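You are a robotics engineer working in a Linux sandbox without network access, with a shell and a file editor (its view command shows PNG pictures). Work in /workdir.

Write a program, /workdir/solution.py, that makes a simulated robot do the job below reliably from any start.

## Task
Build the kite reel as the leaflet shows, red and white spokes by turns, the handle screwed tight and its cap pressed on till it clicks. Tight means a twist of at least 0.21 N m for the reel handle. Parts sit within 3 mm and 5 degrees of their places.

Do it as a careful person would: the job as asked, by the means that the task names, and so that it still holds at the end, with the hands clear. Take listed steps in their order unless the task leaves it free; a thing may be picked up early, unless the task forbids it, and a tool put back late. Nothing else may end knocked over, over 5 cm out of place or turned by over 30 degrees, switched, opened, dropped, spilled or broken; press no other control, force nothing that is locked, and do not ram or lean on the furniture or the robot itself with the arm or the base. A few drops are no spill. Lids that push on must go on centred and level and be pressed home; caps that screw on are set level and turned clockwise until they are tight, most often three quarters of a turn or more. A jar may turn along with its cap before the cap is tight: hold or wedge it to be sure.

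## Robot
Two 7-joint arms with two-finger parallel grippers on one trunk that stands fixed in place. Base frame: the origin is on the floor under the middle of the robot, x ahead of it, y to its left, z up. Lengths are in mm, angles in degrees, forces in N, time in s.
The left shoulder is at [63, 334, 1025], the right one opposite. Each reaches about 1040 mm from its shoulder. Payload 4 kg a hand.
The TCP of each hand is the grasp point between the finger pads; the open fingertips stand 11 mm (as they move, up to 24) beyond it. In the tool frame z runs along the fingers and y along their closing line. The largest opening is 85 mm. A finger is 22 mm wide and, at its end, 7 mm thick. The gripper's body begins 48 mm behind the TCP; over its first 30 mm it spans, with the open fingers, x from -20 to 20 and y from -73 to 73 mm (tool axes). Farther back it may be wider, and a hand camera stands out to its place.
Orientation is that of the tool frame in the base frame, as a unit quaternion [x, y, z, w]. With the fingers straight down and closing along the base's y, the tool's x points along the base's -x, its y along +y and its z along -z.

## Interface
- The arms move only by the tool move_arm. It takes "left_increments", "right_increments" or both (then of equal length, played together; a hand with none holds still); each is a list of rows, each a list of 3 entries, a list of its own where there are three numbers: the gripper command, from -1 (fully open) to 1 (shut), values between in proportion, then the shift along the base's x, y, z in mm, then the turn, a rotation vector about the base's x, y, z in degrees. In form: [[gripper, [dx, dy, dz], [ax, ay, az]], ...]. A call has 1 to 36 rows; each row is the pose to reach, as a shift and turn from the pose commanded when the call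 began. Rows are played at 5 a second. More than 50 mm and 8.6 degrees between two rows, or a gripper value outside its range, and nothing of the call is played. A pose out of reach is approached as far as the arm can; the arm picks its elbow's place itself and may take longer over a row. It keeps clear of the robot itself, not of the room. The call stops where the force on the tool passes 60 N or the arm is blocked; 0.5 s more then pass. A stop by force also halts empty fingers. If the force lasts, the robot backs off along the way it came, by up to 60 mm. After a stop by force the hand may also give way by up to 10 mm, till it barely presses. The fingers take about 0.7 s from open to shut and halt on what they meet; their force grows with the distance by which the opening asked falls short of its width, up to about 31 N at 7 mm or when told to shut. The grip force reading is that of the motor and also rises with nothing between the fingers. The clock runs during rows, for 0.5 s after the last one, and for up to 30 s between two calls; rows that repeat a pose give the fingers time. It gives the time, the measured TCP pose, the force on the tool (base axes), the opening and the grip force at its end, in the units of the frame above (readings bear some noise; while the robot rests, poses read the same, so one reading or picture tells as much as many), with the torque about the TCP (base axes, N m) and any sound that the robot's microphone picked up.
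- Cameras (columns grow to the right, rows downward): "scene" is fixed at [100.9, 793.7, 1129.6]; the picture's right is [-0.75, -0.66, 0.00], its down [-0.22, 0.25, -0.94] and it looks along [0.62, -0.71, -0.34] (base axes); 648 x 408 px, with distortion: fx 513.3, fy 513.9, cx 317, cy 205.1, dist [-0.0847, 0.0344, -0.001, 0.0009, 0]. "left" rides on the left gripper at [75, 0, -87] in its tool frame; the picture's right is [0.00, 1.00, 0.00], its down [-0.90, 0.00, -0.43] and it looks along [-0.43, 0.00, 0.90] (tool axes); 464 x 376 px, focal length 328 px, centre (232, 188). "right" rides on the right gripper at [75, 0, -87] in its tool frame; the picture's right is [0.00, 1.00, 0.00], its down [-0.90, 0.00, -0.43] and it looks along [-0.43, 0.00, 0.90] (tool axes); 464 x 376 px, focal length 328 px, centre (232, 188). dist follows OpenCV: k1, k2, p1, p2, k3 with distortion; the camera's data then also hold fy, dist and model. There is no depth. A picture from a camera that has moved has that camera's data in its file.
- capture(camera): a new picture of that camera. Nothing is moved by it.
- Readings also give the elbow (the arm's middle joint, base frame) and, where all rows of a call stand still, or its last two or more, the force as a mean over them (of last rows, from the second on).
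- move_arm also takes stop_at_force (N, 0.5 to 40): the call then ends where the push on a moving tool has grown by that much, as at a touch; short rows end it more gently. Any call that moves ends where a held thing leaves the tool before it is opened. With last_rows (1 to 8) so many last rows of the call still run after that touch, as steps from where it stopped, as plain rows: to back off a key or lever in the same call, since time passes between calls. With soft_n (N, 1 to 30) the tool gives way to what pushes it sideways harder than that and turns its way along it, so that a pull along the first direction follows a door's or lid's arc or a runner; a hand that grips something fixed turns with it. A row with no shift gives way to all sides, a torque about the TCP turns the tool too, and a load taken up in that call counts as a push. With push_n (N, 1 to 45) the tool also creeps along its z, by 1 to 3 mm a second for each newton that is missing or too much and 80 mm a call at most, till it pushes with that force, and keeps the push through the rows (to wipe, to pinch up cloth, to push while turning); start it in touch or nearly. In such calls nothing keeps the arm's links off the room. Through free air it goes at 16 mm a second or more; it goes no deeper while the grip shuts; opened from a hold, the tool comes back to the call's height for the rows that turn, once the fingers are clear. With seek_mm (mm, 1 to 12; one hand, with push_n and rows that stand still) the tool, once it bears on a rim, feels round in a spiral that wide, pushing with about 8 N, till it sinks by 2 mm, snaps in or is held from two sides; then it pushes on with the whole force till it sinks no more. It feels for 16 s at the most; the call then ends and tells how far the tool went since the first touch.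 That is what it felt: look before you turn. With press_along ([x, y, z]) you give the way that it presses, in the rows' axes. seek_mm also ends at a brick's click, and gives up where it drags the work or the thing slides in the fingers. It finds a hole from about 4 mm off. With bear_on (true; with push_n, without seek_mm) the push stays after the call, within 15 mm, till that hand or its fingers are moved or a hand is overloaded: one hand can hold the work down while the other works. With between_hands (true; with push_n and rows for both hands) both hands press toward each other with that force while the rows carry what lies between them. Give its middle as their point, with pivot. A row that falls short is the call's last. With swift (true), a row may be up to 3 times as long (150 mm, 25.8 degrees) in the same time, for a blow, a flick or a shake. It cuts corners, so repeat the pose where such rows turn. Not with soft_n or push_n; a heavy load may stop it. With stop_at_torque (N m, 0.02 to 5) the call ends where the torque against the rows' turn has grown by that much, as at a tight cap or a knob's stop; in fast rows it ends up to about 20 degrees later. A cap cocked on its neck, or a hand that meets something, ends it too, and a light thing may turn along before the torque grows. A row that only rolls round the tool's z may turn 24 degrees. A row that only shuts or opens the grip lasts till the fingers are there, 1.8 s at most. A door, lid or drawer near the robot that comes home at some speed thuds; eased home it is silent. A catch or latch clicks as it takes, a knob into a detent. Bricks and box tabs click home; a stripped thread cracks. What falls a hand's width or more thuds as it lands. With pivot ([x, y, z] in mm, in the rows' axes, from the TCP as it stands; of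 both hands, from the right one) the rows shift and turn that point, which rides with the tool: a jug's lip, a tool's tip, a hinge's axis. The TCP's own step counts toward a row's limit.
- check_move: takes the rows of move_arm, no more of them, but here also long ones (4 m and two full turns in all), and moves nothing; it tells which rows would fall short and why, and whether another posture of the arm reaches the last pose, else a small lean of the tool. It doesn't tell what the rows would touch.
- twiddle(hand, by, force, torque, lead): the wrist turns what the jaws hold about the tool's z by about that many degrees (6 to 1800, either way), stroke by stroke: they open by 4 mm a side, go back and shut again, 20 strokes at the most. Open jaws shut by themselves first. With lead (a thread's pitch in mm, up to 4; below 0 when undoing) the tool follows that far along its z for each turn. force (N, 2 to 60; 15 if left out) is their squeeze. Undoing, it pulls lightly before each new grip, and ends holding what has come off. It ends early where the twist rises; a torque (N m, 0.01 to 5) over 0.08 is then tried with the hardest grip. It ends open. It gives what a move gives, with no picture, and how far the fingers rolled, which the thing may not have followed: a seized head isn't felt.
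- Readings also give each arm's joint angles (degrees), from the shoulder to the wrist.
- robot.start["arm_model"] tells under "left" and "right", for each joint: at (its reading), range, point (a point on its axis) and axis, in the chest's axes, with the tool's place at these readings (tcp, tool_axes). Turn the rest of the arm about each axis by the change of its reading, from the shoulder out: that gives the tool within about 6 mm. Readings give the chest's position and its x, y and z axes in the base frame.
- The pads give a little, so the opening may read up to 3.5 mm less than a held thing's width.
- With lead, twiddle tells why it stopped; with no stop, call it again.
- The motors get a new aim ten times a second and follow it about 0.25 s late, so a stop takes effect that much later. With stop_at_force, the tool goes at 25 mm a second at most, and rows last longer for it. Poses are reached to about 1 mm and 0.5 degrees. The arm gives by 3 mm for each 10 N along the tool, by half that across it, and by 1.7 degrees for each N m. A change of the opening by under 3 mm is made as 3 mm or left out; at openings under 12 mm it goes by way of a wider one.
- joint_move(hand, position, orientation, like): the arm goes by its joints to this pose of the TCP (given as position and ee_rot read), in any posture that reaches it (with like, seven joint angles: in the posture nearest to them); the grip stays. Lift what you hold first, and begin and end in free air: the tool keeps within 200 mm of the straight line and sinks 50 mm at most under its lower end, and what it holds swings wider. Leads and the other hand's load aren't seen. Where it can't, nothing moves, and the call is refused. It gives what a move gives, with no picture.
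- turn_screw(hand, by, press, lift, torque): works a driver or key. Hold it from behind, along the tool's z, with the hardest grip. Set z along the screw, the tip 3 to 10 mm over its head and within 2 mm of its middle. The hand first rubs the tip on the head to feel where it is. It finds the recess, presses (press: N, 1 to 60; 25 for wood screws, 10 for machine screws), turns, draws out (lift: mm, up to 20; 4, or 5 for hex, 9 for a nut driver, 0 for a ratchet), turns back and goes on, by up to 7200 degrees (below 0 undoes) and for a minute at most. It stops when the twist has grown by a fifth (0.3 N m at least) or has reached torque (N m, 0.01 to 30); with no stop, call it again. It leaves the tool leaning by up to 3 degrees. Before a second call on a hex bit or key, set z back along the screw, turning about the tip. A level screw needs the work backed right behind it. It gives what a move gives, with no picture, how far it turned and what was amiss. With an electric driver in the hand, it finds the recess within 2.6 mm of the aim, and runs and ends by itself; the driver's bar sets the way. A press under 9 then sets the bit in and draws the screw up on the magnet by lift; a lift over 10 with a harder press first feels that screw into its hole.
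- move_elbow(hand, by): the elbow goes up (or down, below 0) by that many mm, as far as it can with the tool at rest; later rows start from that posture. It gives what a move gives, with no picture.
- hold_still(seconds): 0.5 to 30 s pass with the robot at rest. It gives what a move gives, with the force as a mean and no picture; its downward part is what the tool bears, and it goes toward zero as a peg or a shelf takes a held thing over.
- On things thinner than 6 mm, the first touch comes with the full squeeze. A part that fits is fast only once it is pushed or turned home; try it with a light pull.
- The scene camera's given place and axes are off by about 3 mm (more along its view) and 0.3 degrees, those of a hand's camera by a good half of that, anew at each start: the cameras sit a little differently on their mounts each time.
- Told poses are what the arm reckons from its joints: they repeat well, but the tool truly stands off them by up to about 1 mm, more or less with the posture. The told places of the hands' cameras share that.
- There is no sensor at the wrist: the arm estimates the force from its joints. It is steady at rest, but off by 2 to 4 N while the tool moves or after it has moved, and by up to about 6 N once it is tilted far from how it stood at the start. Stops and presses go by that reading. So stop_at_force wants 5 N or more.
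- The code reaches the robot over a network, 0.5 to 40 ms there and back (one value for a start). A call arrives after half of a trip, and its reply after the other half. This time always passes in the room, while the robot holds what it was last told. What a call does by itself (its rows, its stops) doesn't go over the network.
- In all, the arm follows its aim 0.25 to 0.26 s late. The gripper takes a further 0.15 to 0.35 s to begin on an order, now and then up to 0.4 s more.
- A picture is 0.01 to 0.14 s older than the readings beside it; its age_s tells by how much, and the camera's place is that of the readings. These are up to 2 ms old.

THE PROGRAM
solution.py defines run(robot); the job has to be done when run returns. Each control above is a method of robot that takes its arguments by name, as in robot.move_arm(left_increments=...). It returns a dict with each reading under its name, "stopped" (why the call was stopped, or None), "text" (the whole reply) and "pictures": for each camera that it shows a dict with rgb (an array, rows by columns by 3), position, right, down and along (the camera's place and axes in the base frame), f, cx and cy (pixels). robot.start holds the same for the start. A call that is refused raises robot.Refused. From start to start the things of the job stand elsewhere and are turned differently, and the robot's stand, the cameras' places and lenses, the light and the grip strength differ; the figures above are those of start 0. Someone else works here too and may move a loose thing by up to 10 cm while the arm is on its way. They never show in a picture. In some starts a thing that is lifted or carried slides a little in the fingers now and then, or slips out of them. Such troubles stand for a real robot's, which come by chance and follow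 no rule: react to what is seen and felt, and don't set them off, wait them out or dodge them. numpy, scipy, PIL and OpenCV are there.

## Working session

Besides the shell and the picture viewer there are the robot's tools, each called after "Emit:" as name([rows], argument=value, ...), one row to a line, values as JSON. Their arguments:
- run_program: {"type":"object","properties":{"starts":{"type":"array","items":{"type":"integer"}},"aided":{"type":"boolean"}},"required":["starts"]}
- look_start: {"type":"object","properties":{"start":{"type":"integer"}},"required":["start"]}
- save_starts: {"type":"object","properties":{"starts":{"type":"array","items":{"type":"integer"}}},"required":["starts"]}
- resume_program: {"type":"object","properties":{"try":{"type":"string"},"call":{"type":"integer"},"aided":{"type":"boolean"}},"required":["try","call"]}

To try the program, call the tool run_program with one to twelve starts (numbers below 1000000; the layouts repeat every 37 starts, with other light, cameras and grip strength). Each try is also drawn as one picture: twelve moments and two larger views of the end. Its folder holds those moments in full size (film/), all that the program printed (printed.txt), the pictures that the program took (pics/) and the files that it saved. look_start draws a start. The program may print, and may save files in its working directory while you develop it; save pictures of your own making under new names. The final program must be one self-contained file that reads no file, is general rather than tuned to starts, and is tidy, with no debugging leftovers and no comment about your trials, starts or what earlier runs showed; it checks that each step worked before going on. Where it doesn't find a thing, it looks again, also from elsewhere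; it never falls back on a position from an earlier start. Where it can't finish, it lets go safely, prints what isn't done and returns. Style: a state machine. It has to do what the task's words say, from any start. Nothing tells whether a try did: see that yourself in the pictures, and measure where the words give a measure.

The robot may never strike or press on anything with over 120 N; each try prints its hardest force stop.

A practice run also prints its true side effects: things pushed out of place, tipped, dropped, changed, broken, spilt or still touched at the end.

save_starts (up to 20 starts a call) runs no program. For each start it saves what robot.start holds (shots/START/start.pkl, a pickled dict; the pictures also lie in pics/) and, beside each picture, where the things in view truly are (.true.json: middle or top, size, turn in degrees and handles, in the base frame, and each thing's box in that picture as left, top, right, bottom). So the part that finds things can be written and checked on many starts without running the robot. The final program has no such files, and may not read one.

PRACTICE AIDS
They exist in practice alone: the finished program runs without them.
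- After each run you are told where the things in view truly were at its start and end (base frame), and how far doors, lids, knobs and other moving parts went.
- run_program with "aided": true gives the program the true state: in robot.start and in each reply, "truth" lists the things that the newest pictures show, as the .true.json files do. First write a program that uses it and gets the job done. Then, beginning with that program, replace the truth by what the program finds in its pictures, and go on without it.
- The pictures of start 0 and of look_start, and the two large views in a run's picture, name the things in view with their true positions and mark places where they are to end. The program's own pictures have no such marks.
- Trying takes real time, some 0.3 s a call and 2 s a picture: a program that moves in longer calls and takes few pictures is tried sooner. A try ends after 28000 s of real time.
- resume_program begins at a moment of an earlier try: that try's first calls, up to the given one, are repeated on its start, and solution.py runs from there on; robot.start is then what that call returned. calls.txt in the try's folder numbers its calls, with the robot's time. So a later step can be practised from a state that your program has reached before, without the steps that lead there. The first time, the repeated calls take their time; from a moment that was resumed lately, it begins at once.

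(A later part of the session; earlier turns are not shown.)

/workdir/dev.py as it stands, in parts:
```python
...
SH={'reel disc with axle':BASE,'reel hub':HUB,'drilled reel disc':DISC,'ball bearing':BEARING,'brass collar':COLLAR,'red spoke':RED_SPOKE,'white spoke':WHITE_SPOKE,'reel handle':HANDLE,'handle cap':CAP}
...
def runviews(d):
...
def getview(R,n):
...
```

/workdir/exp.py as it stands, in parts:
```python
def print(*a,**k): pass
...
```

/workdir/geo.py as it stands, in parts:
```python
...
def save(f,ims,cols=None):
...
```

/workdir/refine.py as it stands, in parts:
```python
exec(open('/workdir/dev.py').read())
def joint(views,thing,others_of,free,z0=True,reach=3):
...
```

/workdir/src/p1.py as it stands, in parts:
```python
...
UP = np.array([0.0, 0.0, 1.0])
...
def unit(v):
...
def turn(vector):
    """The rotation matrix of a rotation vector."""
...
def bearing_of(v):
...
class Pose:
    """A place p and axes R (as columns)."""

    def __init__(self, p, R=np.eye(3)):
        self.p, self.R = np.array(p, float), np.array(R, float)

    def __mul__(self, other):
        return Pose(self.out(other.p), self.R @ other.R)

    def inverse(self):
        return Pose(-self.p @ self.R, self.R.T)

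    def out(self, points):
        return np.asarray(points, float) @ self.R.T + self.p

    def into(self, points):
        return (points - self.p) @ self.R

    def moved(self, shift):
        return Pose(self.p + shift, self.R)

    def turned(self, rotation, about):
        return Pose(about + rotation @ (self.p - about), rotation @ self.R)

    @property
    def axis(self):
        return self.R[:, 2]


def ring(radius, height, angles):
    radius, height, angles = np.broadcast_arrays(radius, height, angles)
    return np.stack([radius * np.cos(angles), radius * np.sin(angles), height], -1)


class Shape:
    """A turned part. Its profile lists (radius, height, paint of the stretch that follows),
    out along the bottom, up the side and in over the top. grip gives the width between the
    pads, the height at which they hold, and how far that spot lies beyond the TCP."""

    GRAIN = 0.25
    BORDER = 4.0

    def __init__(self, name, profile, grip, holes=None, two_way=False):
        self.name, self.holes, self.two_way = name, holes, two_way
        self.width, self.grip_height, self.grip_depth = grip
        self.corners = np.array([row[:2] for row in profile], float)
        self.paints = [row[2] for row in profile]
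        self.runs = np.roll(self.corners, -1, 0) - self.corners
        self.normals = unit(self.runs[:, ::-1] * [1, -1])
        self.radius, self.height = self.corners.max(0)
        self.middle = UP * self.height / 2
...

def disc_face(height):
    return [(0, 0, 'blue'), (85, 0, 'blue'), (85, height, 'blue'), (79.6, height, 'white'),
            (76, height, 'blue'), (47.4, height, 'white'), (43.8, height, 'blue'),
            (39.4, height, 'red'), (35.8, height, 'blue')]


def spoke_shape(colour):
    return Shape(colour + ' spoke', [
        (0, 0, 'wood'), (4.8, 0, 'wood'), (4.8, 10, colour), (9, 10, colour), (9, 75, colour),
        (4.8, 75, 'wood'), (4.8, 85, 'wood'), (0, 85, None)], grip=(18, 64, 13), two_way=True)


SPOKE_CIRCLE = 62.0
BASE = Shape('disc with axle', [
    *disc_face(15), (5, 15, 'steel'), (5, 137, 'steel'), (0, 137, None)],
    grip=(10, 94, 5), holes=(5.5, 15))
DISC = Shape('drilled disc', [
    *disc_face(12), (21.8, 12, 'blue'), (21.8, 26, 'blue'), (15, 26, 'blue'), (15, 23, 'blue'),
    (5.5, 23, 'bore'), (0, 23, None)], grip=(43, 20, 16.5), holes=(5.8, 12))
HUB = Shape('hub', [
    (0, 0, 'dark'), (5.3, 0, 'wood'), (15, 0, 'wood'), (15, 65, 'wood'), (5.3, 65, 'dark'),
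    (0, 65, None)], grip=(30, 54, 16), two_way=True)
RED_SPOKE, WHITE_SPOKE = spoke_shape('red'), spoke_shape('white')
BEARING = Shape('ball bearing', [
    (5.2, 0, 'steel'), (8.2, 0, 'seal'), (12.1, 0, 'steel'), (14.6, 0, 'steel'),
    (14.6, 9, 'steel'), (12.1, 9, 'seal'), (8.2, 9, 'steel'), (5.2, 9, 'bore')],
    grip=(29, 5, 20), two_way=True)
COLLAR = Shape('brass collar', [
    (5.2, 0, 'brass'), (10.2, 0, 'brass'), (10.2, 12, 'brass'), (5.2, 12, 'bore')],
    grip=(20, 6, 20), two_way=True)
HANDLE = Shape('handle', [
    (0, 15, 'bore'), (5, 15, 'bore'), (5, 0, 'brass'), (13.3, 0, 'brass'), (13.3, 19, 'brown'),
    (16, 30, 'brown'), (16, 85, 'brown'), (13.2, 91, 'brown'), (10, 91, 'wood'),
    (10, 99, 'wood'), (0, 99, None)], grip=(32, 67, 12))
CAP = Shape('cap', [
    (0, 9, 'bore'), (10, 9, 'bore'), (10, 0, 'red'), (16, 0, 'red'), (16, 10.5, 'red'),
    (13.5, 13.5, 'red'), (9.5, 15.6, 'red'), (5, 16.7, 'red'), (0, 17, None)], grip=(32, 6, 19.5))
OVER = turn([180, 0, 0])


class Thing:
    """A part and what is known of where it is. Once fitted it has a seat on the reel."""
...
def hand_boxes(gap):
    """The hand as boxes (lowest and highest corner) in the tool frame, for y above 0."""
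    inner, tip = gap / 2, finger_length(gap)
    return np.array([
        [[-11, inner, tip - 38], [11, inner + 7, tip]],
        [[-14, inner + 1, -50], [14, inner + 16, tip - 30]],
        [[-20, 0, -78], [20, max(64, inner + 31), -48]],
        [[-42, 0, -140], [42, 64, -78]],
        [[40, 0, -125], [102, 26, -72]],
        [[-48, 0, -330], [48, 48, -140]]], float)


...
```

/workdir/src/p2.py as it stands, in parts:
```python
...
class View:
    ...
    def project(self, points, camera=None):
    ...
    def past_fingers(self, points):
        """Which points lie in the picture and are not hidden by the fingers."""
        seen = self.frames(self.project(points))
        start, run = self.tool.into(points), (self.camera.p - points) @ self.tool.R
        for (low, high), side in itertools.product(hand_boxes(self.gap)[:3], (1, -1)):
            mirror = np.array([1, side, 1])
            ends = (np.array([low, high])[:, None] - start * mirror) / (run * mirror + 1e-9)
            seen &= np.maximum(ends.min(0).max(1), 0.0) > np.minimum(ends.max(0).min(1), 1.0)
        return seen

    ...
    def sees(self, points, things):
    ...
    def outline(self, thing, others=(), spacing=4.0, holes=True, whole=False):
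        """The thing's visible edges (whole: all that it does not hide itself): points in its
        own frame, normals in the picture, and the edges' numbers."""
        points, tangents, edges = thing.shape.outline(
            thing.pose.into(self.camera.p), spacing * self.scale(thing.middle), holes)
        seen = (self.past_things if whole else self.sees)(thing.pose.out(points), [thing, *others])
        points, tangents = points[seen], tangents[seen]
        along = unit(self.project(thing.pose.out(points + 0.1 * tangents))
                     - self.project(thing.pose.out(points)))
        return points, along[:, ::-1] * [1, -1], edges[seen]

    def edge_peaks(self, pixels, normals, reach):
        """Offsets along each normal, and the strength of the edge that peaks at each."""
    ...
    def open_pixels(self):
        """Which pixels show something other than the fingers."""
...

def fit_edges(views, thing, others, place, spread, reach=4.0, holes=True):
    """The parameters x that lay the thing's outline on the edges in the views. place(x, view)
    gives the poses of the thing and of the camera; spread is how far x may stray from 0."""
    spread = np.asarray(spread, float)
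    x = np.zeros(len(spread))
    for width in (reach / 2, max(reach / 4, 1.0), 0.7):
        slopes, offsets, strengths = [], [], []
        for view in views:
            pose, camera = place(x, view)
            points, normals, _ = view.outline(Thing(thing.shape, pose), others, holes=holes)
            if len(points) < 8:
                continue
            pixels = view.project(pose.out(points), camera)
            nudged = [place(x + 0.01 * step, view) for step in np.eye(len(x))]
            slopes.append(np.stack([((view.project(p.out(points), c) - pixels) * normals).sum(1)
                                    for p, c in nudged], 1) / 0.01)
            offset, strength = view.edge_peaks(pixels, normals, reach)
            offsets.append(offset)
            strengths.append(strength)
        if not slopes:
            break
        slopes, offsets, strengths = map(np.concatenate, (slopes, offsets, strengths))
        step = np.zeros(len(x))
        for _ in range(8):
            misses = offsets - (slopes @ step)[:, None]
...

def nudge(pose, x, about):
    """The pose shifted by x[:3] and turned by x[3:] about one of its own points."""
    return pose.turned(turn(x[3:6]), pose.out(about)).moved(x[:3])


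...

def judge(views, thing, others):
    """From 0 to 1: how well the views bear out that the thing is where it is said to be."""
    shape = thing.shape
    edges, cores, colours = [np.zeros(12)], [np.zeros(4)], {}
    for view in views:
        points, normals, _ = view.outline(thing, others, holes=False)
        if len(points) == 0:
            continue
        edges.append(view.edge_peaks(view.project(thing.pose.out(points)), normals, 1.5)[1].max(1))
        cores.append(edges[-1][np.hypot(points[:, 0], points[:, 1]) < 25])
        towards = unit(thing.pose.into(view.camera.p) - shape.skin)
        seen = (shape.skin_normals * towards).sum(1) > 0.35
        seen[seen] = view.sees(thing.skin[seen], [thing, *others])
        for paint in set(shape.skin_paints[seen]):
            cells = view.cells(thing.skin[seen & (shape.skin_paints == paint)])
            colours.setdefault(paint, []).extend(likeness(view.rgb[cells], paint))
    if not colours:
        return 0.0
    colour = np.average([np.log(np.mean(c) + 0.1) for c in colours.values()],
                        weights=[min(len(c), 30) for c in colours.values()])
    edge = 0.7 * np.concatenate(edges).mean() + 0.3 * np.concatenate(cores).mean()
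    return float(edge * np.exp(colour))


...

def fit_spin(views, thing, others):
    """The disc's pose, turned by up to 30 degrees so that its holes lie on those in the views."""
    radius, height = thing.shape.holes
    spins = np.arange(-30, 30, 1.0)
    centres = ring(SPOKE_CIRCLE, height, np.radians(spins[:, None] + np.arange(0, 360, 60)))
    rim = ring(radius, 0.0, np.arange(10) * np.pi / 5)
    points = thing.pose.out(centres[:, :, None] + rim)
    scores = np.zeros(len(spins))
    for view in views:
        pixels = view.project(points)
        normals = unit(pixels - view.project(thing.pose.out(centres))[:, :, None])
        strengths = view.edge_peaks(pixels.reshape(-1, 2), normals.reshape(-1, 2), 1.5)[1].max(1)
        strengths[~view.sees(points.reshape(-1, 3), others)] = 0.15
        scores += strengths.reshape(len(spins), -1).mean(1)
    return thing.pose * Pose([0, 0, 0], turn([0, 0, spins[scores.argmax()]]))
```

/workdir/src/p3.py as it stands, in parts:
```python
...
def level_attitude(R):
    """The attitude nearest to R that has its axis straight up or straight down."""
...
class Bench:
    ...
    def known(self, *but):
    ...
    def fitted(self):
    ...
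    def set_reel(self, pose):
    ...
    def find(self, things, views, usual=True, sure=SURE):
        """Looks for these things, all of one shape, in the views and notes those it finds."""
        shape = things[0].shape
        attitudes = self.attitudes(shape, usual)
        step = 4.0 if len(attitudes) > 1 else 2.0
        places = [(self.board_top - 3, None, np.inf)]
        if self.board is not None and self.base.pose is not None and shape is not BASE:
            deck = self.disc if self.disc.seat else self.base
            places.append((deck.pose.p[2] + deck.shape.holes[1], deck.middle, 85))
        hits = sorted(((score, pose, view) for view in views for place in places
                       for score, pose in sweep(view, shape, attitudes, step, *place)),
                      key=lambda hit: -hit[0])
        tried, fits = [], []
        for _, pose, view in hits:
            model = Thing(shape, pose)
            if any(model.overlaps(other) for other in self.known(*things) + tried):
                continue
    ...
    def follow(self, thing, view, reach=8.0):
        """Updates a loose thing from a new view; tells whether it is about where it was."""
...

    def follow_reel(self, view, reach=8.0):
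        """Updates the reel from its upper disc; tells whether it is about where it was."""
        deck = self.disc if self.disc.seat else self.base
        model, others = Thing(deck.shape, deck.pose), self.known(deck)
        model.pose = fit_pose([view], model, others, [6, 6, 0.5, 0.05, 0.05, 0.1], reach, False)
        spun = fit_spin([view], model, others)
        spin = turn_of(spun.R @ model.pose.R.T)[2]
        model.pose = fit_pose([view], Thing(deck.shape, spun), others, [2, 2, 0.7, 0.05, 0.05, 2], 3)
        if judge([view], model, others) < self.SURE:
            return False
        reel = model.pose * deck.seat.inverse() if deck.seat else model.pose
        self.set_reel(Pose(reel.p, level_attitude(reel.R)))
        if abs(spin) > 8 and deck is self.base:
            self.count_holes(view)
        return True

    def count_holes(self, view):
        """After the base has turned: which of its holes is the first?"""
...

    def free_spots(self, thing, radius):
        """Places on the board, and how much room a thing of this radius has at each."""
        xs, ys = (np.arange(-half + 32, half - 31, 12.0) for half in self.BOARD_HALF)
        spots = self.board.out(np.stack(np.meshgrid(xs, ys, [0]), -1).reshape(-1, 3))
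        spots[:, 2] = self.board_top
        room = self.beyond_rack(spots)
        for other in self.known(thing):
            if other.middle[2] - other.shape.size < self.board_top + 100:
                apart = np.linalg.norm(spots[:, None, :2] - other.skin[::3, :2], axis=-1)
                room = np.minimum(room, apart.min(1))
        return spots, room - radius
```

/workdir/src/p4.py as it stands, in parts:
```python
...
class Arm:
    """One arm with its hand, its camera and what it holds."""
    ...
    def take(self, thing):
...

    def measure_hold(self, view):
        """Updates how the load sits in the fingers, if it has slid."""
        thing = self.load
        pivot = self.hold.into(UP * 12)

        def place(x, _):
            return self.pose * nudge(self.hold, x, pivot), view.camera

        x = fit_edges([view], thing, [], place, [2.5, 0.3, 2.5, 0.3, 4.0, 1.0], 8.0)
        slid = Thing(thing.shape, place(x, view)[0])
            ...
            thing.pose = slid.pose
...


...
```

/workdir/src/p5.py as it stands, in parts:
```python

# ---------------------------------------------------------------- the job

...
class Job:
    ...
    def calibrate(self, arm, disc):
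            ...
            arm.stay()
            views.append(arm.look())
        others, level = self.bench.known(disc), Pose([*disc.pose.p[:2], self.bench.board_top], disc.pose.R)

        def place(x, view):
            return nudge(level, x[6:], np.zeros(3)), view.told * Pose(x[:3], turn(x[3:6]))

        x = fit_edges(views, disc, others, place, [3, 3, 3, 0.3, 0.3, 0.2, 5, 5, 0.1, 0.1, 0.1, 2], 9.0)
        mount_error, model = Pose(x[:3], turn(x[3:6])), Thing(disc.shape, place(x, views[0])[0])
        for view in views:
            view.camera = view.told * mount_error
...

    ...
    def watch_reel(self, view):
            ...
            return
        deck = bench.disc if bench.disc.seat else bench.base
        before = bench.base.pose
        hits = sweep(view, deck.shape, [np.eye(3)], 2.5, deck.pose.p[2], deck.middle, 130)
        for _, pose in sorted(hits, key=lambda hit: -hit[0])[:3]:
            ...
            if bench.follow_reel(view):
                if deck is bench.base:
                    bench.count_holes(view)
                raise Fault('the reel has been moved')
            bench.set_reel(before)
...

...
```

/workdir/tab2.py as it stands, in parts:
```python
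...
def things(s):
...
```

```bash
cd /workdir && for d in 015 016 017 018; do echo "== $d"; cut -c1-420 runs/${d}_start0/printed.txt | tail -32; done | head -130
```

```text
== 015
362.8 {'by': 360, 'force': 15, 'torque': 0.3, 'lead': 1.5} [633.7, 147.8, 957.2] [0.006, 1.0, -0.002, 0.0] [0.3, -0.6, 1.8] [-0.01, 0.12, -0.02] 47.7 ['fingers rolled: 360.0', 'strokes: 3'] ['stopped', 'text', 'clock', 'fingers rolled', 'strokes', 'truth', 'pictures']
   T reel disc with axle [634.0, 148.0, 813.0] -4.0 0 [744.0, 881.0]
   T reel handle [634.0, 148.0, 922.0] -117.0 0 [872.0, 971.0]
423.2 {'by': 720, 'force': 15, 'torque': 0.3, 'lead': 1.5} [634.0, 147.7, 955.6] [0.009, 1.0, 0.003, -0.003] [0.2, -1.5, 1.6] [0.28, 0.07, -0.13] 47.7 ['fingers rolled: 720.0', 'strokes: 5'] ['stopped', 'text', 'clock', 'fingers rolled', 'strokes', 'truth', 'pictures']
   T reel disc with axle [634.0, 148.0, 813.0] -4.0 0 [744.0, 881.0]
   T reel handle [634.0, 148.0, 919.0] -117.0 0 [869.0, 968.0]
483.9 {'by': 720, 'force': 15, 'torque': 0.3, 'lead': 1.5} [634.3, 149.3, 955.5] [0.098, 0.995, 0.003, -0.002] [1.0, -0.5, 0.0] [0.2, 0.2, -0.02] 47.2 ['fingers rolled: 550.0', 'strokes: 6'] ['stopped', 'text', 'clock', 'fingers rolled', 'strokes', 'truth', 'pictures']
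   T reel disc with axle [634.0, 150.0, 813.0] -167.0 0 [744.0, 881.0]
   T reel handle [634.0, 150.0, 917.0] 37.0 0 [868.0, 967.0]
== 016
486.7 left [633.3, 150.0, 954.9] F [0.9, -0.3, 0.3] T [0.18, 0.32, 0.14] gap 42.0 0.0 left hand out of reach, approached as far as the arm can: row 6 (row 6: joint 6, 7 at its end (1 is at the shoulder); short by 1.0 mm and 9.0 degrees)
488.0 left [633.3, 150.0, 955.0] F [0.9, -0.1, 0.2] T [0.17, 0.32, 0.14] gap 31.9 30.4
489.3 left [633.5, 149.5, 952.1] F [0.8, 0.8, 22.9] T [0.25, 0.31, 0.13] gap 31.9 30.7
490.0 left [633.7, 149.4, 950.0] F [2.5, -0.6, 22.9] T [0.27, 0.19, 0.29] gap 31.9 31.2 left hand out of reach, approached as far as the arm can: row 1 (row 1: joint 7 at its end (1 is at the shoulder); short by 0.0 mm and 3.0 degrees)
      yaw 130.3 [(-167.0, [634.0, 150.0, 813.0]), (37.0, [634.0, 150.0, 917.0])]
490.8 left [633.8, 149.6, 948.5] F [1.8, -0.6, 21.8] T [0.3, 0.17, 0.18] gap 31.9 30.7 left hand out of reach, approached as far as the arm can: row 1 (row 1: joint 7 at its end (1 is at the shoulder); short by 0.0 mm and 4.0 degrees)
      yaw 130.3 [(-167.0, [634.0, 150.0, 813.0]), (37.0, [634.0, 150.0, 917.0])]
491.6 left [633.8, 149.6, 948.5] F [1.8, -0.3, 22.0] T [0.25, 0.17, 0.17] gap 31.9 30.6 left hand out of reach, approached as far as the arm can: row 1 (row 1: joint 7 at its end (1 is at the shoulder); short by 0.0 mm and 4.0 degrees)
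      yaw 130.3 [(-167.0, [634.0, 150.0, 813.0]), (37.0, [634.0, 150.0, 917.0])]
492.3 left [633.8, 149.6, 948.5] F [1.7, -0.4, 21.9] T [0.26, 0.16, 0.19] gap 31.9 30.6 left hand out of reach, approached as far as the arm can: row 1 (row 1: joint 7 at its end (1 is at the shoulder); short by 0.0 mm and 4.0 degrees)
      yaw 130.3 [(-167.0, [634.0, 150.0, 813.0]), (37.0, [634.0, 150.0, 917.0])]
493.1 left [633.8, 149.5, 948.5] F [1.9, -0.4, 22.2] T [0.24, 0.19, 0.2] gap 31.9 30.5 left hand out of reach, approached as far as the arm can: row 1 (row 1: joint 7 at its end (1 is at the shoulder); short by 0.0 mm and 4.0 degrees)
      yaw 130.3 [(-167.0, [634.0, 150.0, 813.0]), (37.0, [634.0, 150.0, 917.0])]
493.8 left [633.8, 149.5, 948.5] F [1.7, -0.3, 21.8] T [0.22, 0.15, 0.19] gap 31.9 30.8 left hand out of reach, approached as far as the arm can: row 1 (row 1: joint 7 at its end (1 is at the shoulder); short by 0.0 mm and 4.0 degrees)
      yaw 130.3 [(-167.0, [634.0, 150.0, 813.0]), (37.0, [634.0, 150.0, 917.0])]
494.6 left [633.7, 149.5, 948.5] F [1.8, -0.2, 21.8] T [0.23, 0.17, 0.19] gap 31.9 30.7 left hand out of reach, approached as far as the arm can: row 1 (row 1: joint 7 at its end (1 is at the shoulder); short by 0.0 mm and 4.0 degrees)
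      yaw 130.3 [(-167.0, [634.0, 150.0, 813.0]), (37.0, [634.0, 150.0, 917.0])]
495.4 left [633.7, 149.5, 948.5] F [1.6, -0.3, 22.0] T [0.24, 0.15, 0.19] gap 31.9 30.4 left hand out of reach, approached as far as the arm can: row 1 (row 1: joint 7 at its end (1 is at the shoulder); short by 0.0 mm and 4.0 degrees)
      yaw 130.3 [(-167.0, [634.0, 150.0, 813.0]), (37.0, [634.0, 150.0, 917.0])]
496.1 left [633.7, 149.5, 948.5] F [1.8, -0.2, 22.0] T [0.21, 0.17, 0.18] gap 31.9 31.1 left hand out of reach, approached as far as the arm can: row 1 (row 1: joint 7 at its end (1 is at the shoulder); short by 0.0 mm and 4.0 degrees)
      yaw 130.3 [(-167.0, [634.0, 150.0, 813.0]), (37.0, [634.0, 150.0, 917.0])]
496.9 left [633.7, 149.5, 948.5] F [1.8, -0.5, 21.7] T [0.25, 0.17, 0.17] gap 31.9 30.9 left hand out of reach, approached as far as the arm can: row 1 (row 1: joint 7 at its end (1 is at the shoulder); short by 0.0 mm and 4.0 degrees)
      yaw 130.3 [(-167.0, [634.0, 150.0, 813.0]), (37.0, [634.0, 150.0, 917.0])]
497.6 left [633.7, 149.5, 948.5] F [1.9, -0.3, 21.8] T [0.24, 0.2, 0.17] gap 31.9 31.0 left hand out of reach, approached as far as the arm can: row 1 (row 1: joint 7 at its end (1 is at the shoulder); short by 0.0 mm and 4.0 degrees)
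      yaw 130.3 [(-167.0, [634.0, 150.0, 813.0]), (37.0, [634.0, 150.0, 917.0])]
498.4 left [633.7, 149.5, 948.5] F [1.7, -0.6, 21.8] T [0.26, 0.19, 0.19] gap 31.9 30.6 left hand out of reach, approached as far as the arm can: row 1 (row 1: joint 7 at its end (1 is at the shoulder); short by 0.0 mm and 4.0 degrees)
      yaw 130.3 [(-167.0, [634.0, 150.0, 813.0]), (37.0, [634.0, 150.0, 917.0])]
499.1 left [633.7, 149.5, 948.5] F [1.8, -0.5, 21.7] T [0.25, 0.19, 0.17] gap 31.9 30.8 left hand out of reach, approached as far as the arm can: row 1 (row 1: joint 7 at its end (1 is at the shoulder); short by 0.0 mm and 4.0 degrees)
      yaw 130.3 [(-167.0, [634.0, 150.0, 813.0]), (37.0, [634.0, 150.0, 917.0])]
499.9 left [633.7, 149.5, 948.5] F [1.4, -0.3, 21.8] T [0.23, 0.13, 0.17] gap 31.9 30.7 left hand out of reach, approached as far as the arm can: row 1 (row 1: joint 7 at its end (1 is at the shoulder); short by 0.0 mm and 4.0 degrees)
      yaw 130.3 [(-167.0, [634.0, 150.0, 813.0]), (37.0, [634.0, 150.0, 917.0])]
== 017
492.7 right [550.4, -299.9, 900.3] F [-0.5, -0.1, 0.6] T [-0.05, 0.09, 0.08] gap 0.0 24.5
495.3 right [520.0, 55.0, 899.9] F [0.2, -0.7, 3.5] T [-0.28, 0.28, 0.02] gap 0.0 23.2 [44.4, 37.2, 6.2, 128.6, 3.0, -45.6, -5.1]
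496.2 right [567.1, 93.0, 871.8] F [-1.3, 0.7, 2.0] T [-0.24, 0.23, -0.1] gap 0.0 24.0 [44.1, 44.4, 6.8, 117.6, 5.0, -42.0, -7.2]
498.8 right [566.7, 93.1, 857.1] F [-0.5, 1.0, 4.1] T [-0.48, 0.52, -0.04] gap 0.0 21.2 stopped in row 10 (right hand): the force on the tool changed by as much as was asked; the commanded pose now lies on the row's line, as far along as the tool got
500.5 right [566.9, 92.9, 856.4] F [-8.5, -5.9, 24.9] T [-0.35, 0.36, -0.05] gap 0.0 20.9
   T reel disc with axle [634.0, 150.0, 813.0] -167.0 0 [744.0, 881.0]
501.9 left [633.6, 149.9, 956.3] F [1.7, -2.4, 2.0] T [0.29, 0.37, 0.15] gap 31.5 31.0
503.2 left [633.8, 150.1, 956.2] F [2.4, -2.1, 1.9] T [0.08, -0.12, 0.19] gap 30.9 30.6
      yaw 52.5 [(-167.0, [634.0, 150.0, 813.0]), (36.0, [634.0, 150.0, 917.0])] [-7.6, -5.2, 24.3]
504.6 left [633.8, 150.1, 956.1] F [3.6, -1.1, 1.2] T [0.01, 0.02, 0.35] gap 31.3 31.2
      yaw 44.5 [(-167.0, [634.0, 150.0, 813.0]), (31.0, [634.0, 150.0, 917.0])] [-6.6, -4.6, 24.2]
505.9 left [633.9, 150.1, 955.9] F [4.4, -1.4, 1.3] T [0.11, 0.26, 0.47] gap 31.3 30.8
      yaw 36.7 [(-167.0, [635.0, 150.0, 813.0]), (25.0, [635.0, 150.0, 917.0])] [-6.5, -4.5, 23.7]
507.3 left [634.1, 149.9, 955.9] F [3.0, -1.3, 2.0] T [-0.12, 0.1, 0.25] gap 31.5 30.3
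      yaw 28.5 [(-168.0, [635.0, 150.0, 813.0]), (19.0, [635.0, 150.0, 917.0])] [-6.7, -4.0, 23.7]
508.6 left [632.7, 149.6, 955.7] F [-0.7, -1.8, 0.5] T [0.18, 0.08, 0.36] gap 31.9 30.8
      yaw 20.5 [(-168.0, [635.0, 151.0, 813.0]), (19.0, [635.0, 151.0, 917.0])] [-5.8, -3.2, 23.7]
510.0 left [634.4, 150.3, 955.4] F [1.4, -0.9, -0.2] T [-0.03, -0.07, 0.03] gap 31.5 30.8
      yaw 12.1 [(-168.0, [635.0, 151.0, 813.0]), (19.0, [635.0, 151.0, 917.0])] [-6.5, -3.3, 24.1]
511.3 left [633.4, 150.5, 955.8] F [0.0, 1.4, 1.6] T [0.3, 0.18, 0.43] gap 30.9 30.3
      yaw 4.6 [(-168.0, [636.0, 151.0, 813.0]), (19.0, [636.0, 151.0, 917.0])] [-5.4, -2.7, 23.3]
512.7 left [633.9, 149.9, 955.7] F [0.6, -0.4, 2.2] T [0.3, 0.07, 0.54] gap 31.5 31.4
      yaw -3.2 [(-169.0, [638.0, 150.0, 813.0]), (17.0, [638.0, 150.0, 917.0])] [-4.3, -1.6, 23.4]
514.0 left [633.1, 150.5, 955.6] F [0.1, 1.8, 1.5] T [0.22, 0.06, 0.39] gap 31.9 30.3
      yaw -11.5 [(-170.0, [638.0, 150.0, 813.0]), (16.0, [638.0, 150.0, 917.0])] [-3.0, -1.1, 23.2]
515.4 left [633.9, 151.0, 955.7] F [-0.4, 1.8, 1.3] T [0.18, 0.09, 0.18] gap 31.9 31.3
      yaw -19.6 [(-170.0, [639.0, 149.0, 813.0]), (15.0, [639.0, 149.0, 917.0])] [-4.1, -1.7, 24.4]
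516.7 left [634.3, 151.5, 955.7] F [0.4, 2.6, 2.0] T [0.22, 0.09, 0.18] gap 31.3 30.8
      yaw -27.7 [(-171.0, [639.0, 149.0, 813.0]), (15.0, [639.0, 149.0, 917.0])] [-3.0, -1.1, 23.9]
518.1 left [635.6, 150.2, 955.6] F [4.2, 0.8, 1.7] T [0.15, 0.19, 0.43] gap 31.3 30.8
      yaw -35.2 [(-173.0, [641.0, 147.0, 813.0]), (13.0, [641.0, 147.0, 917.0])] [-2.8, -0.8, 24.2]
519.6 left [634.1, 149.9, 955.8] F [1.0, 1.0, 0.1] T [-0.03, 0.03, 0.15] gap 45.1 0.1
== 018
533.6 right [579.8, -19.5, 810.1] F [-1.3, 0.4, 0.8] T [-0.11, 0.02, 0.19] gap 31.5 31.0
534.5 right [580.0, -20.2, 780.3] F [-1.3, -0.1, 0.0] T [0.08, -0.02, -0.03] gap 31.5 30.8
536.7 right [580.0, -20.3, 770.3] F [-2.4, 0.1, 0.7] T [-0.13, -0.17, 0.02] gap 31.5 31.0 stopped in row 8 (right hand): the force on the tool changed by as much as was asked; the commanded pose now lies on the row's line, as far along as the tool got
538.2 right [580.1, -20.3, 770.3] F [-2.3, 0.1, 0.6] T [-0.15, -0.16, 0.0] gap 52.5 0.1
539.5 right [579.6, -20.6, 870.6] F [-0.8, 0.4, 1.3] T [-0.04, 0.04, 0.0] gap 52.5 0.0
541.6 right [550.5, -300.2, 950.0] F [-1.0, -0.7, 0.0] T [-0.03, -0.25, 0.04] gap 52.5 0.1
543.1 left [499.9, 150.0, 1029.6] F [0.9, 0.0, 0.2] T [0.1, 0.29, -0.09] gap 42.0 0.0
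544.7 left [580.5, -19.5, 1000.0] F [0.7, -0.3, 0.5] T [-0.06, 0.19, 0.17] gap 42.0 0.1
546.4 left [579.6, -20.3, 810.2] F [0.8, -1.5, 0.0] T [0.29, 0.1, 0.11] gap 42.0 0.0
547.5 left [579.6, -20.3, 810.2] F [0.7, -1.3, 0.0] T [0.26, 0.07, 0.1] gap 52.1 0.2
548.9 left [580.7, -20.0, 770.6] F [0.9, -1.0, 0.8] T [0.18, 0.24, 0.14] gap 52.1 0.1
551.2 left [580.8, -20.1, 770.8] F [0.5, -0.5, 2.8] T [0.17, 0.27, 0.15] gap 31.5 30.8
553.0 left [579.7, -19.6, 1004.7] F [1.0, -0.9, -0.4] T [0.25, 0.24, 0.1] gap 31.5 31.3
554.3 left [639.1, 145.4, 1004.9] F [-0.4, -1.5, -1.2] T [0.43, -0.1, 0.1] gap 31.5 31.1 [17.4, 44.4, -0.3, 47.7, 0.1, 88.0, -17.6]
   T handle cap [639.0, 146.0, 986.0] -179.0 0 [978.0, 995.0]
557.5 left [640.3, 145.7, 985.8] F [1.6, -0.2, 3.0] T [0.13, 0.21, 0.18] gap 31.5 30.9 stopped in row 12 (left hand): the force on the tool changed by as much as was asked; the commanded pose now lies on the row's line, as far along as the tool got
   T handle cap [640.0, 146.0, 968.0] -179.0 0 [959.0, 976.0]
560.1 left [640.0, 145.6, 984.7] F [1.2, -0.9, 12.4] T [0.1, 0.26, 0.17] gap 31.5 31.3 heard: snap
   T handle cap [640.0, 146.0, 966.0] -179.0 0 [958.0, 975.0]
561.9 left [640.0, 145.6, 984.8] F [1.6, -0.8, 0.8] T [0.13, 0.25, 0.16] gap 50.4 0.1
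562.8 left [639.7, 145.8, 1006.2] F [0.9, -0.5, -0.1] T [0.17, 0.27, 0.06] gap 50.4 0.1
564.7 left [639.6, 145.3, 1005.8] F [0.7, -1.4, -0.1] T [0.45, 0.35, 0.12] gap 0.0 17.0
   T handle cap [640.0, 146.0, 966.0] -179.0 0 [958.0, 975.0]
566.9 left [639.2, 145.4, 998.6] F [0.7, -1.3, 1.5] T [0.54, 0.25, 0.04] gap 0.0 16.2 stopped in row 8 (left hand): the force on the tool changed by as much as was asked; the commanded pose now lies on the row's line, as far along as the tool got
   T handle cap [640.0, 146.0, 966.0] -179.0 0 [958.0, 975.0]
569.9 left [639.3, 145.4, 998.5] F [-2.8, 0.2, 20.3] T [0.57, 0.45, 0.05] gap 0.0 20.3
   T handle cap [640.0, 146.0, 966.0] -179.0 0 [958.0, 975.0]
572.9 left [639.4, 145.3, 998.3] F [-4.8, 1.1, 34.8] T [0.61, 0.63, 0.04] gap 0.0 20.7
   T handle cap [640.0, 145.0, 966.0] -179.0 0 [958.0, 975.0]
573.8 left [639.5, 145.6, 1001.8] F [0.6, -1.1, -0.2] T [0.28, 0.09, -0.04] gap 0.0 16.8
575.5 left [639.3, 145.8, 1002.0] F [1.2, -0.9, -0.3] T [0.25, 0.13, -0.05] gap 60.1 0.2
577.1 left [599.9, 349.5, 1020.6] F [1.1, -0.5, 0.5] T [0.26, 0.07, -0.01] gap 60.1 0.1
```

```bash
cd /workdir && python3 - <<'E'
exec(open('/workdir/dev.py').read())
R=runviews('022')
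ims=[]
for n in (77,59,181,74,56,15):
    v,b=getview(R,n); im=(255*(v.raw/255.)**.6).astype(np.uint8)
    m=v.open_pixels.astype(np.uint8); e=m-cv2.erode(m,np.ones((3,3),np.uint8)); im[e>0]=(0,255,0); cv2.putText(im,'%.0f'%v.gap,(5,20),0,.7,(255,0,0),2); ims.append(im)
save('v/a.png',ims,3)
E
```

```text
(no output)
```

View /workdir/v/a.png

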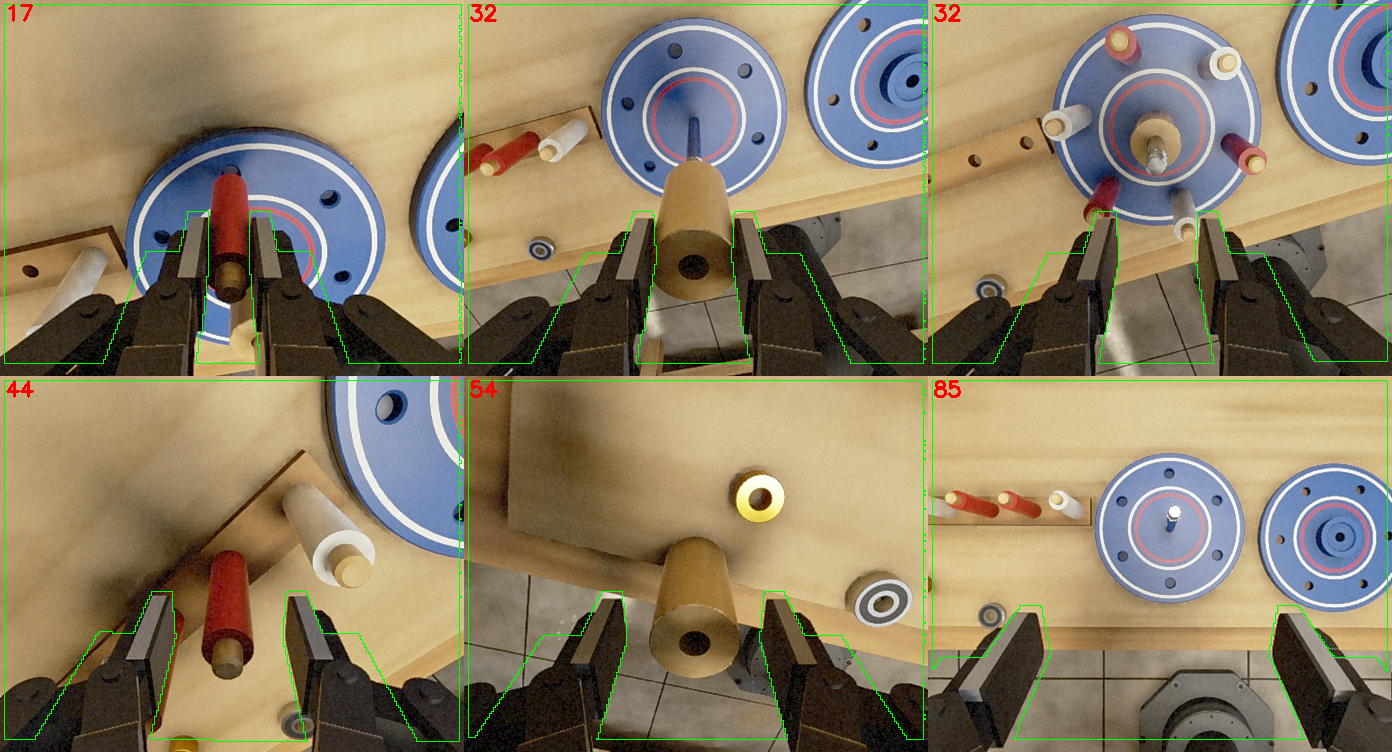

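```bash
cd /workdir && python3 - <<'E'
def sub(p,a,b,n=1):
    s=open(p).read(); assert s.count(a)>=1,(p,a[:60]); 
    if n==1: assert s.count(a)==1,(p,a[:60],s.count(a))
    open(p,'w').write(s.replace(a,b))
def between(p,a,b,new):
    s=open(p).read(); i=s.index(a); j=s.index(b,i) if b else len(s); open(p,'w').write(s[:i]+new+s[j:])
open('ed.py','w').write('''
def sub(p,a,b,n=1):
    p='/workdir/'+p; s=open(p).read(); assert s.count(a)>=1,(p,a[:60])
    if n==1: assert s.count(a)==1,(p,a[:60],s.count(a))
    open(p,'w').write(s.replace(a,b))
def between(p,a,b,new):
    p='/workdir/'+p; s=open(p).read(); i=s.index(a); j=s.index(b,i) if b else len(s); open(p,'w').write(s[:i]+new+s[j:])
''')
p='src/p1.py'
between(p,'def disc_face','OVER = turn','''def disc_face(height):
    return [(0, 0, 'blue'), (84.9, 0, 'blue'), (84.7, height, 'blue'), (79.3, height, 'white'),
            (75.8, height, 'blue'), (47.3, height, 'white'), (43.8, height, 'blue'),
            (39.3, height, 'red'), (35.8, height, 'blue')]


def spoke_shape(colour):
    return Shape(colour + ' spoke', [
        (0, 0, 'wood'), (4.9, 0, 'wood'), (4.9, 10.3, colour), (8.9, 10.3, colour),
        (8.9, 75.6, colour), (4.9, 75.6, 'wood'), (4.9, 84.5, 'wood'), (0, 84.5, None)],
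        grip=(18, 64, 13), two_way=True)


SPOKE_CIRCLE = 62.0
BASE = Shape('disc with axle', [
    *disc_face(15), (4.9, 15, 'steel'), (4.9, 137, 'steel'), (0, 137, None)],
    grip=(10, 94, 5), holes=(5.5, 15))
DISC = Shape('drilled disc', [
    *disc_face(12), (21.8, 12, 'blue'), (21.8, 25.5, 'blue'), (16, 25.5, 'blue'),
    (16, 22.6, 'blue'), (5.3, 22.6, 'bore'), (0, 22.6, None)], grip=(43, 20, 16.5), holes=(5.8, 12))
HUB = Shape('hub', [
    (0, 0, 'dark'), (5.3, 0, 'wood'), (15.6, 0, 'wood'), (15.6, 65.3, 'wood'), (5.3, 65.3, 'dark'),
    (0, 65.3, None)], grip=(32, 54, 16), two_way=True)
RED_SPOKE, WHITE_SPOKE = spoke_shape('red'), spoke_shape('white')
BEARING = Shape('ball bearing', [
    (5.1, 0, 'steel'), (8.2, 0, 'seal'), (12.3, 0, 'steel'), (14.6, 0, 'steel'),
    (14.6, 9, 'steel'), (12.3, 9, 'seal'), (8.2, 9, 'steel'), (5.1, 9, 'bore')],
    grip=(29, 5, 20), two_way=True)
COLLAR = Shape('brass collar', [
    (5.2, 0, 'brass'), (10.6, 0, 'brass'), (10.6, 12, 'brass'), (5.2, 12, 'bore')],
    grip=(21, 6, 20), two_way=True)
HANDLE = Shape('handle', [
    (0, 15, 'bore'), (5, 15, 'bore'), (5, 0, 'brass'), (13.3, 0, 'brass'), (13.3, 19, 'brown'),
    (16, 30, 'brown'), (16, 85, 'brown'), (13.2, 91, 'brown'), (10, 91, 'wood'),
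    (10, 99, 'wood'), (0, 99, None)], grip=(32, 67, 12))
CAP = Shape('cap', [
    (0, 9, 'bore'), (10, 9, 'bore'), (10, 0, 'red'), (16, 0, 'red'), (16, 10.5, 'red'),
    (13.5, 13.5, 'red'), (9.5, 15.6, 'red'), (5, 16.7, 'red'), (0, 17, None)], grip=(32, 6, 19.5))
''')
sub(p,'''        [[-14, inner + 1, -50], [14, inner + 16, tip - 30]],
''','''        [[-14, inner + 1, -50], [14, inner + 16, tip - 33]],
        [[-12, inner + 8, -60], [12, inner + 29, tip - 42]],
        [[-12, inner + 8, -78], [12, max(54, inner + 31), tip - 56]],
''')
p='src/p2.py'
sub(p,"hand_boxes(self.gap)[:3]","hand_boxes(self.gap)[:5]")
sub(p,"seen = (self.past_things if whole else self.sees)(thing.pose.out(points), [thing, *others])",
"""screens = [thing] + [other for other in others if other is not thing]
        seen = (self.past_things if whole else self.sees)(thing.pose.out(points), screens)""")
between(p,'def fit_edges','            offset, strength = view.edge_peaks','''def fit_edges(views, things, others, place, spread, reach=4.0, holes=True):
    """The parameters x that lay the things' outlines on the edges in the views. place(x, view)
    gives the things' motion and the camera's pose; spread is how far x may stray from 0."""
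    spread = np.asarray(spread, float)
    x = np.zeros(len(spread))
    for width in (reach / 2, max(reach / 4, 1.0), 0.7):
        slopes, offsets, strengths = [], [], []
        for view in views:
            motion, camera = place(x, view)
            models = [Thing(thing.shape, motion * thing.pose) for thing in things]
            outlines = [view.outline(model, [*models, *others], holes=holes) for model in models]
            points = np.concatenate([thing.pose.out(outline[0])
                                     for thing, outline in zip(things, outlines)])
            normals = np.concatenate([outline[1] for outline in outlines])
            if len(points) < 8:
                continue
            pixels = view.project(motion.out(points), camera)
            nudged = [place(x + 0.01 * step, view) for step in np.eye(len(x))]
            slopes.append(np.stack([((view.project(m.out(points), c) - pixels) * normals).sum(1)
                                    for m, c in nudged], 1) / 0.01)
''')
between(p,'def nudge','def judge','''def nudge(x, about):
    """The motion that turns by x[3:] about a point and shifts by x[:3]."""
    return Pose([0, 0, 0]).turned(turn(x[3:6]), about).moved(x[:3])


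def fit_motion(views, things, others, spread, reach=4.0, holes=True):
    """The small motion of the things, all together, that fits the views best."""
    def place(x, view):
        return nudge(x, things[0].middle), view.camera

    return nudge(fit_edges(views, things, others, place, spread, reach, holes), things[0].middle)


def fit_pose(views, thing, others, spread, reach=4.0, holes=True):
    return fit_motion(views, [thing], others, spread, reach, holes) * thing.pose


''')
between(p,'def fit_spin',None,'''def fit_spin(views, disc, others, filled=()):
    """The disc's pose, turned so that its holes, and the spokes in the filled ones, lie on
    those in the views. Of turns that fit equally well it takes the least."""
    radii, heights = np.array([SHOULDER if hole in filled else disc.shape.holes
                               for hole in range(6)]).T
    spins = np.arange(-180, 180, 1.0) if filled else np.arange(-30, 30, 1.0)
    centres = ring(SPOKE_CIRCLE, heights, np.radians(spins[:, None] + np.arange(0, 360, 60)))
    points = disc.pose.out(centres[:, :, None] + ring(radii[:, None], 0.0, np.arange(10) * np.pi / 5))
    scores = -0.01 * np.minimum(np.abs(spins), 3)
    for view in views:
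        pixels = view.project(points)
        normals = unit(pixels - view.project(disc.pose.out(centres))[:, :, None])
        strengths = view.edge_peaks(pixels.reshape(-1, 2), normals.reshape(-1, 2), 1.5)[1].max(1)
        strengths[~view.sees(points.reshape(-1, 3), others)] = 0.15
        scores += strengths.reshape(len(spins), -1).mean(1)
    return disc.pose * Pose([0, 0, 0], turn([0, 0, spins[scores.argmax()]]))
''')
sub('src/p1.py',"SPOKE_CIRCLE = 62.0\n","SPOKE_CIRCLE = 62.0\nSHOULDER = (8.9, 80.6)\n")
p='src/p3.py'
between(p,'    def follow_reel','    def free_spots','''    @property
    def deck(self):
        """The reel's upper disc."""
        return self.disc if self.disc.seat else self.base

    def follow_reel(self, view, reach=8.0):
        """Updates the reel from a new view; tells whether it is about where it was."""
        before, deck = self.base.pose, self.deck
        reel = [self.base, *self.fitted()]
        loose = self.known(*reel)
        level = [0.05, 0.05]
        self.set_reel(fit_motion([view], [deck], self.known(deck), [6, 6, 0.5, *level, 0.1], reach,
                                 holes=False) * before)
        filled = [round(bearing_of(thing.seat.p) / 60) % 6 for thing in self.fitted()
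                  if thing.seat.p[:2].any() and deck is self.base]
        centred = [thing for thing in self.fitted() if thing is not deck and not thing.seat.p[:2].any()]
        spun = fit_spin([view], deck, loose + centred, filled)
        self.set_reel(spun * deck.pose.inverse() * self.base.pose)
        pose = fit_motion([view], reel, loose, [2, 2, 0.7, *level, 1.5], 3.0) * self.base.pose
        self.set_reel(Pose(pose.p, level_attitude(pose.R)))
        if judge([view], deck, self.known(deck)) < self.SURE:
            self.set_reel(before)
            return False
        return True

''')
sub(p,"""            deck = self.disc if self.disc.seat else self.base
            places.append((deck.pose.p[2] + deck.shape.holes[1], deck.middle, 85))""","""            places.append((self.deck.pose.p[2] + self.deck.shape.holes[1], self.deck.middle, 85))""")
p='src/p4.py'
between(p,'    def measure_hold','# ----------','''    def fit_hold(self, view, thing):
        """Shift and turn of the thing (tool frame) between the pads that fit the view best."""
        def place(x, _):
            return view.tool * nudge(x, UP * 12) * view.tool.inverse(), view.camera

        x = fit_edges([view], [thing], [], place, [3, 0.5, 3, 0.5, 5, 1], 9.0)
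        closer = Thing(thing.shape, place(x, view)[0] * thing.pose)
        return x + fit_edges([view], [closer], [], place, [1, 0.3, 1, 0.3, 2, 1], 3.0)

    def measure_hold(self, view):
        """Updates how the load sits in the fingers, if it has slid."""
        thing = self.load
        x = self.fit_hold(view, thing)
        slid = Thing(thing.shape, self.pose * nudge(x, UP * 12) * self.hold)
        self.hold_fit = (x, judge([view], thing, []), judge([view], slid, []))
        shift = np.linalg.norm(view.project(slid.skin) - view.project(thing.skin), axis=1).mean()
        if shift > 2.0 and judge([view], slid, []) > judge([view], thing, []):
            thing.pose = slid.pose
            self.take(thing)


''')
p='src/p5.py'
sub(p,"""        others, level = self.bench.known(disc), Pose([*disc.pose.p[:2], self.bench.board_top], disc.pose.R)

        def place(x, view):
            return nudge(level, x[6:], np.zeros(3)), view.told * Pose(x[:3], turn(x[3:6]))

        x = fit_edges(views, disc, others, place, [3, 3, 3, 0.3, 0.3, 0.2, 5, 5, 0.1, 0.1, 0.1, 2], 9.0)
        mount_error, model = Pose(x[:3], turn(x[3:6])), Thing(disc.shape, place(x, views[0])[0])
""","""        others = self.bench.known(disc)

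        def place(x, view):
            return nudge(x[6:], disc.pose.p), view.told * Pose(x[:3], turn(x[3:6]))

        spread = [3, 3, 3, 0.3, 0.3, 0.2, 5, 5, 0.1, 0.1, 0.1, 2]
        x = fit_edges(views, [disc], others, place, spread, 9.0)
        mount_error = Pose(x[:3], turn(x[3:6]))
        model = Thing(disc.shape, nudge(x[6:], disc.pose.p) * disc.pose)
""")
sub(p,"""        deck = bench.disc if bench.disc.seat else bench.base
        before = bench.base.pose
""","""        deck, before = bench.deck, bench.base.pose
""")
sub(p,"""                if deck is bench.base:
                    bench.count_holes(view)
""","")
E
cat > t.py <<'E'
exec(open('/workdir/dev.py').read())
R=runviews('022')
# recalibrate with the new models
VB=[getview(R,n) for n in (37,40,43)]; views=[v for v,b in VB]; b=VB[0][1]; disc=b.base; disc.pose.p[2]=744
def place(x,view): return nudge(x[6:],disc.pose.p),view.told*Pose(x[:3],turn(x[3:6]))
x=fit_edges(views,[disc],b.known(disc),place,[3,3,3,.3,.3,.2,5,5,.1,.1,.1,2],9.); print(x); M=Pose(x[:3],turn(x[3:6]))
def gv(n):
    v,b=getview(R,n); v.camera=v.told*M; return v,b
def err(v,t):
    L=[x for x in v.rec['truth'] if SH.get(x['name']) is t.shape]; x=min(L,key=lambda x:np.linalg.norm(np.array(x['centre'])-t.middle)); return t.middle-x['centre'],x['yaw']
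for n in (59,69,77,86,96,104,115,122,131,139,149,160,170,172,174,181,197,207,223,236):
    v,b=gv(n); t0=time.time(); ok=b.follow_reel(v); e,y=err(v,b.base)
    print(n,ok,b.base.pose.p,e,'%.1f'%bearing_of(b.base.pose.R[:,0]),y,'%.2f'%judge([v],b.base,b.known(b.base)),'%.2fs'%(time.time()-t0),' '.join('%.2f'%judge([v],t,b.known(t)) for t in b.fitted()))
for n0,n1,i in ((56,59,11),(74,77,4),(93,96,2),(111,115,3),(128,131,6),(146,149,7),(166,170,5)):
    v,b=gv(n0); t=b.things[i]; b.follow(t,v); x0=Arm.fit_hold(None,v,t); hold=v.tool.inverse()*t.pose
    v1,b1=gv(n1); hold.p[1]=0; t1=Thing(t.shape,v1.tool*hold); x1=Arm.fit_hold(None,v1,t1)
    print(t.shape.name,err(v,t)[0],'ref',x0,'now',x1,'%.2f %.2f'%(judge([v],t,b.known(t)),judge([v1],Thing(t.shape,v1.tool*nudge(x1,UP*12)*hold),[])))
E
python3 t.py
```

```text
[ 0.78  0.6   2.    0.11 -0.02 -0.   -0.28 -0.4   0.    0.   -0.01 -0.42]
59 True [633.22 147.25 743.96] [ 0.22 -0.75 -0.54] 0.6 1.0 1.01 0.10s 
69 True [629.04 149.45 744.17] [ 0.04 -0.55 -0.33] 0.6 1.0 0.87 0.10s 0.89
77 True [628.3  149.57 743.86] [-0.7  -0.43 -0.64] -0.1 1.0 0.82 0.10s 0.34
86 True [628.62 148.25 744.23] [-0.38 -0.75 -0.27] -0.2 0.0 0.85 0.21s 0.78 0.69
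96 True [628.42 148.02 744.27] [-0.58 -0.98 -0.23] 0.5 0.0 0.85 0.20s 0.00 0.57
104 True [628.66 147.49 744.08] [ 0.66 -0.51 -0.42] 0.2 0.0 0.88 0.21s 0.80 0.76 0.75
115 True [628.31 147.35 744.26] [ 0.31 -0.65 -0.24] 0.4 0.0 0.89 0.20s 0.84 0.00 0.61
122 True [628.65 146.99 744.34] [ 0.65 -1.01 -0.16] 0.4 0.0 0.90 0.20s 0.78 0.78 0.74 0.73
131 True [628.18 147.16 743.86] [ 0.18 -0.84 -0.64] 0.3 0.0 0.68 0.21s 0.59 0.40 0.88 0.53
139 True [628.22 146.76 743.99] [ 0.22 -0.24 -0.51] 0.4 0.0 0.91 0.20s 0.75 0.74 0.73 0.81 0.63
149 True [628.36 146.79 744.  ] [ 0.36 -0.21 -0.5 ] 0.4 0.0 0.84 0.22s 0.84 0.86 0.00 0.79 0.84
160 True [628.62 146.39 743.97] [ 0.62 -0.61 -0.53] 0.4 0.0 0.81 0.21s 0.76 0.77 0.78 0.84 0.59 0.59
170 True [628.19 146.82 743.93] [ 0.19 -0.18 -0.57] 0.2 0.0 0.69 0.20s 0.00 0.00 0.88 0.63 0.61 0.12
172 True [628.28 146.91 743.96] [ 0.28 -0.09 -0.54] 0.2 0.0 0.67 0.21s 0.26 0.67 0.82 0.66 0.55 0.22
174 True [628.18 146.68 743.81] [ 0.18 -0.32 -0.69] 0.2 0.0 0.69 0.20s 0.00 0.03 0.88 0.57 0.65 0.10
181 True [629.12 147.34 744.28] [ 0.12 -0.66 -0.22] 0.9 1.0 0.89 0.23s 0.68 0.77 0.83 0.69 0.85 0.62 0.69
197 True [628.64 147.69 743.92] [-0.36 -0.31 -0.58] 0.8 1.0 0.66 0.19s 0.32 0.57 0.85 0.69 0.34 0.24
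207 True [629.23 147.64 744.03] [ 0.23 -0.36 -0.47] 1.0 1.0 0.85 0.25s 0.71 0.76 0.79 0.68 0.81 0.63 0.78
223 True [628.48 148.08 743.65] [-0.52  0.08 -0.85] 0.8 1.0 0.68 0.21s 0.00 0.00 0.86 0.64 0.60 0.11
236 True [628.28 147.46 744.28] [ 0.28 -0.54 -0.22] 0.6 1.0 0.85 0.21s 0.76 0.77 0.73 0.73 0.87 0.57 0.77
hub [ 0.28 -0.42  1.1 ] ref [ 0.88  0.04 -0.81 -0.06 -0.68 -0.  ] now [-0.09  0.43  0.52 -0.09  0.19 -0.  ] 0.87 0.72
red spoke [-0.21 -0.5  -1.03] ref [-0.36 -0.01  0.5   0.04  0.19 -0.  ] now [-1.31  0.59  1.59  0.37  0.58 -0.  ] 0.84 0.50
red spoke [-0.11 -1.24 -1.38] ref [-0.57 -0.    0.72 -0.02 -0.16  0.  ] now [-0.68  0.99  0.69  0.69  0.68  0.02] 0.73 0.40
red spoke [-0.43 -1.03 -1.34] ref [-0.43 -0.01  0.53  0.02 -0.23 -0.  ] now [-0.49  0.59  0.52  0.51  0.59  0.  ] 0.71 0.43
white spoke [-0.24 -0.53 -0.68] ref [-0.08 -0.    0.18 -0.01  0.38  0.  ] now [0.14 0.22 0.16 0.24 0.27 0.  ] 0.55 0.30
white spoke [-0.21 -0.96 -1.19] ref [-0.55 -0.01  0.74  0.08  0.18 -0.  ] now [ 0.32  0.52  0.57 -0.14  0.64 -0.  ] 0.40 0.35
white spoke [-0.43 -0.78 -0.91] ref [-0.11 -0.01  0.13 -0.07 -0.1  -0.  ] now [ 0.44  0.86  0.95  0.2   0.57 -0.  ] 0.48 0.41
```

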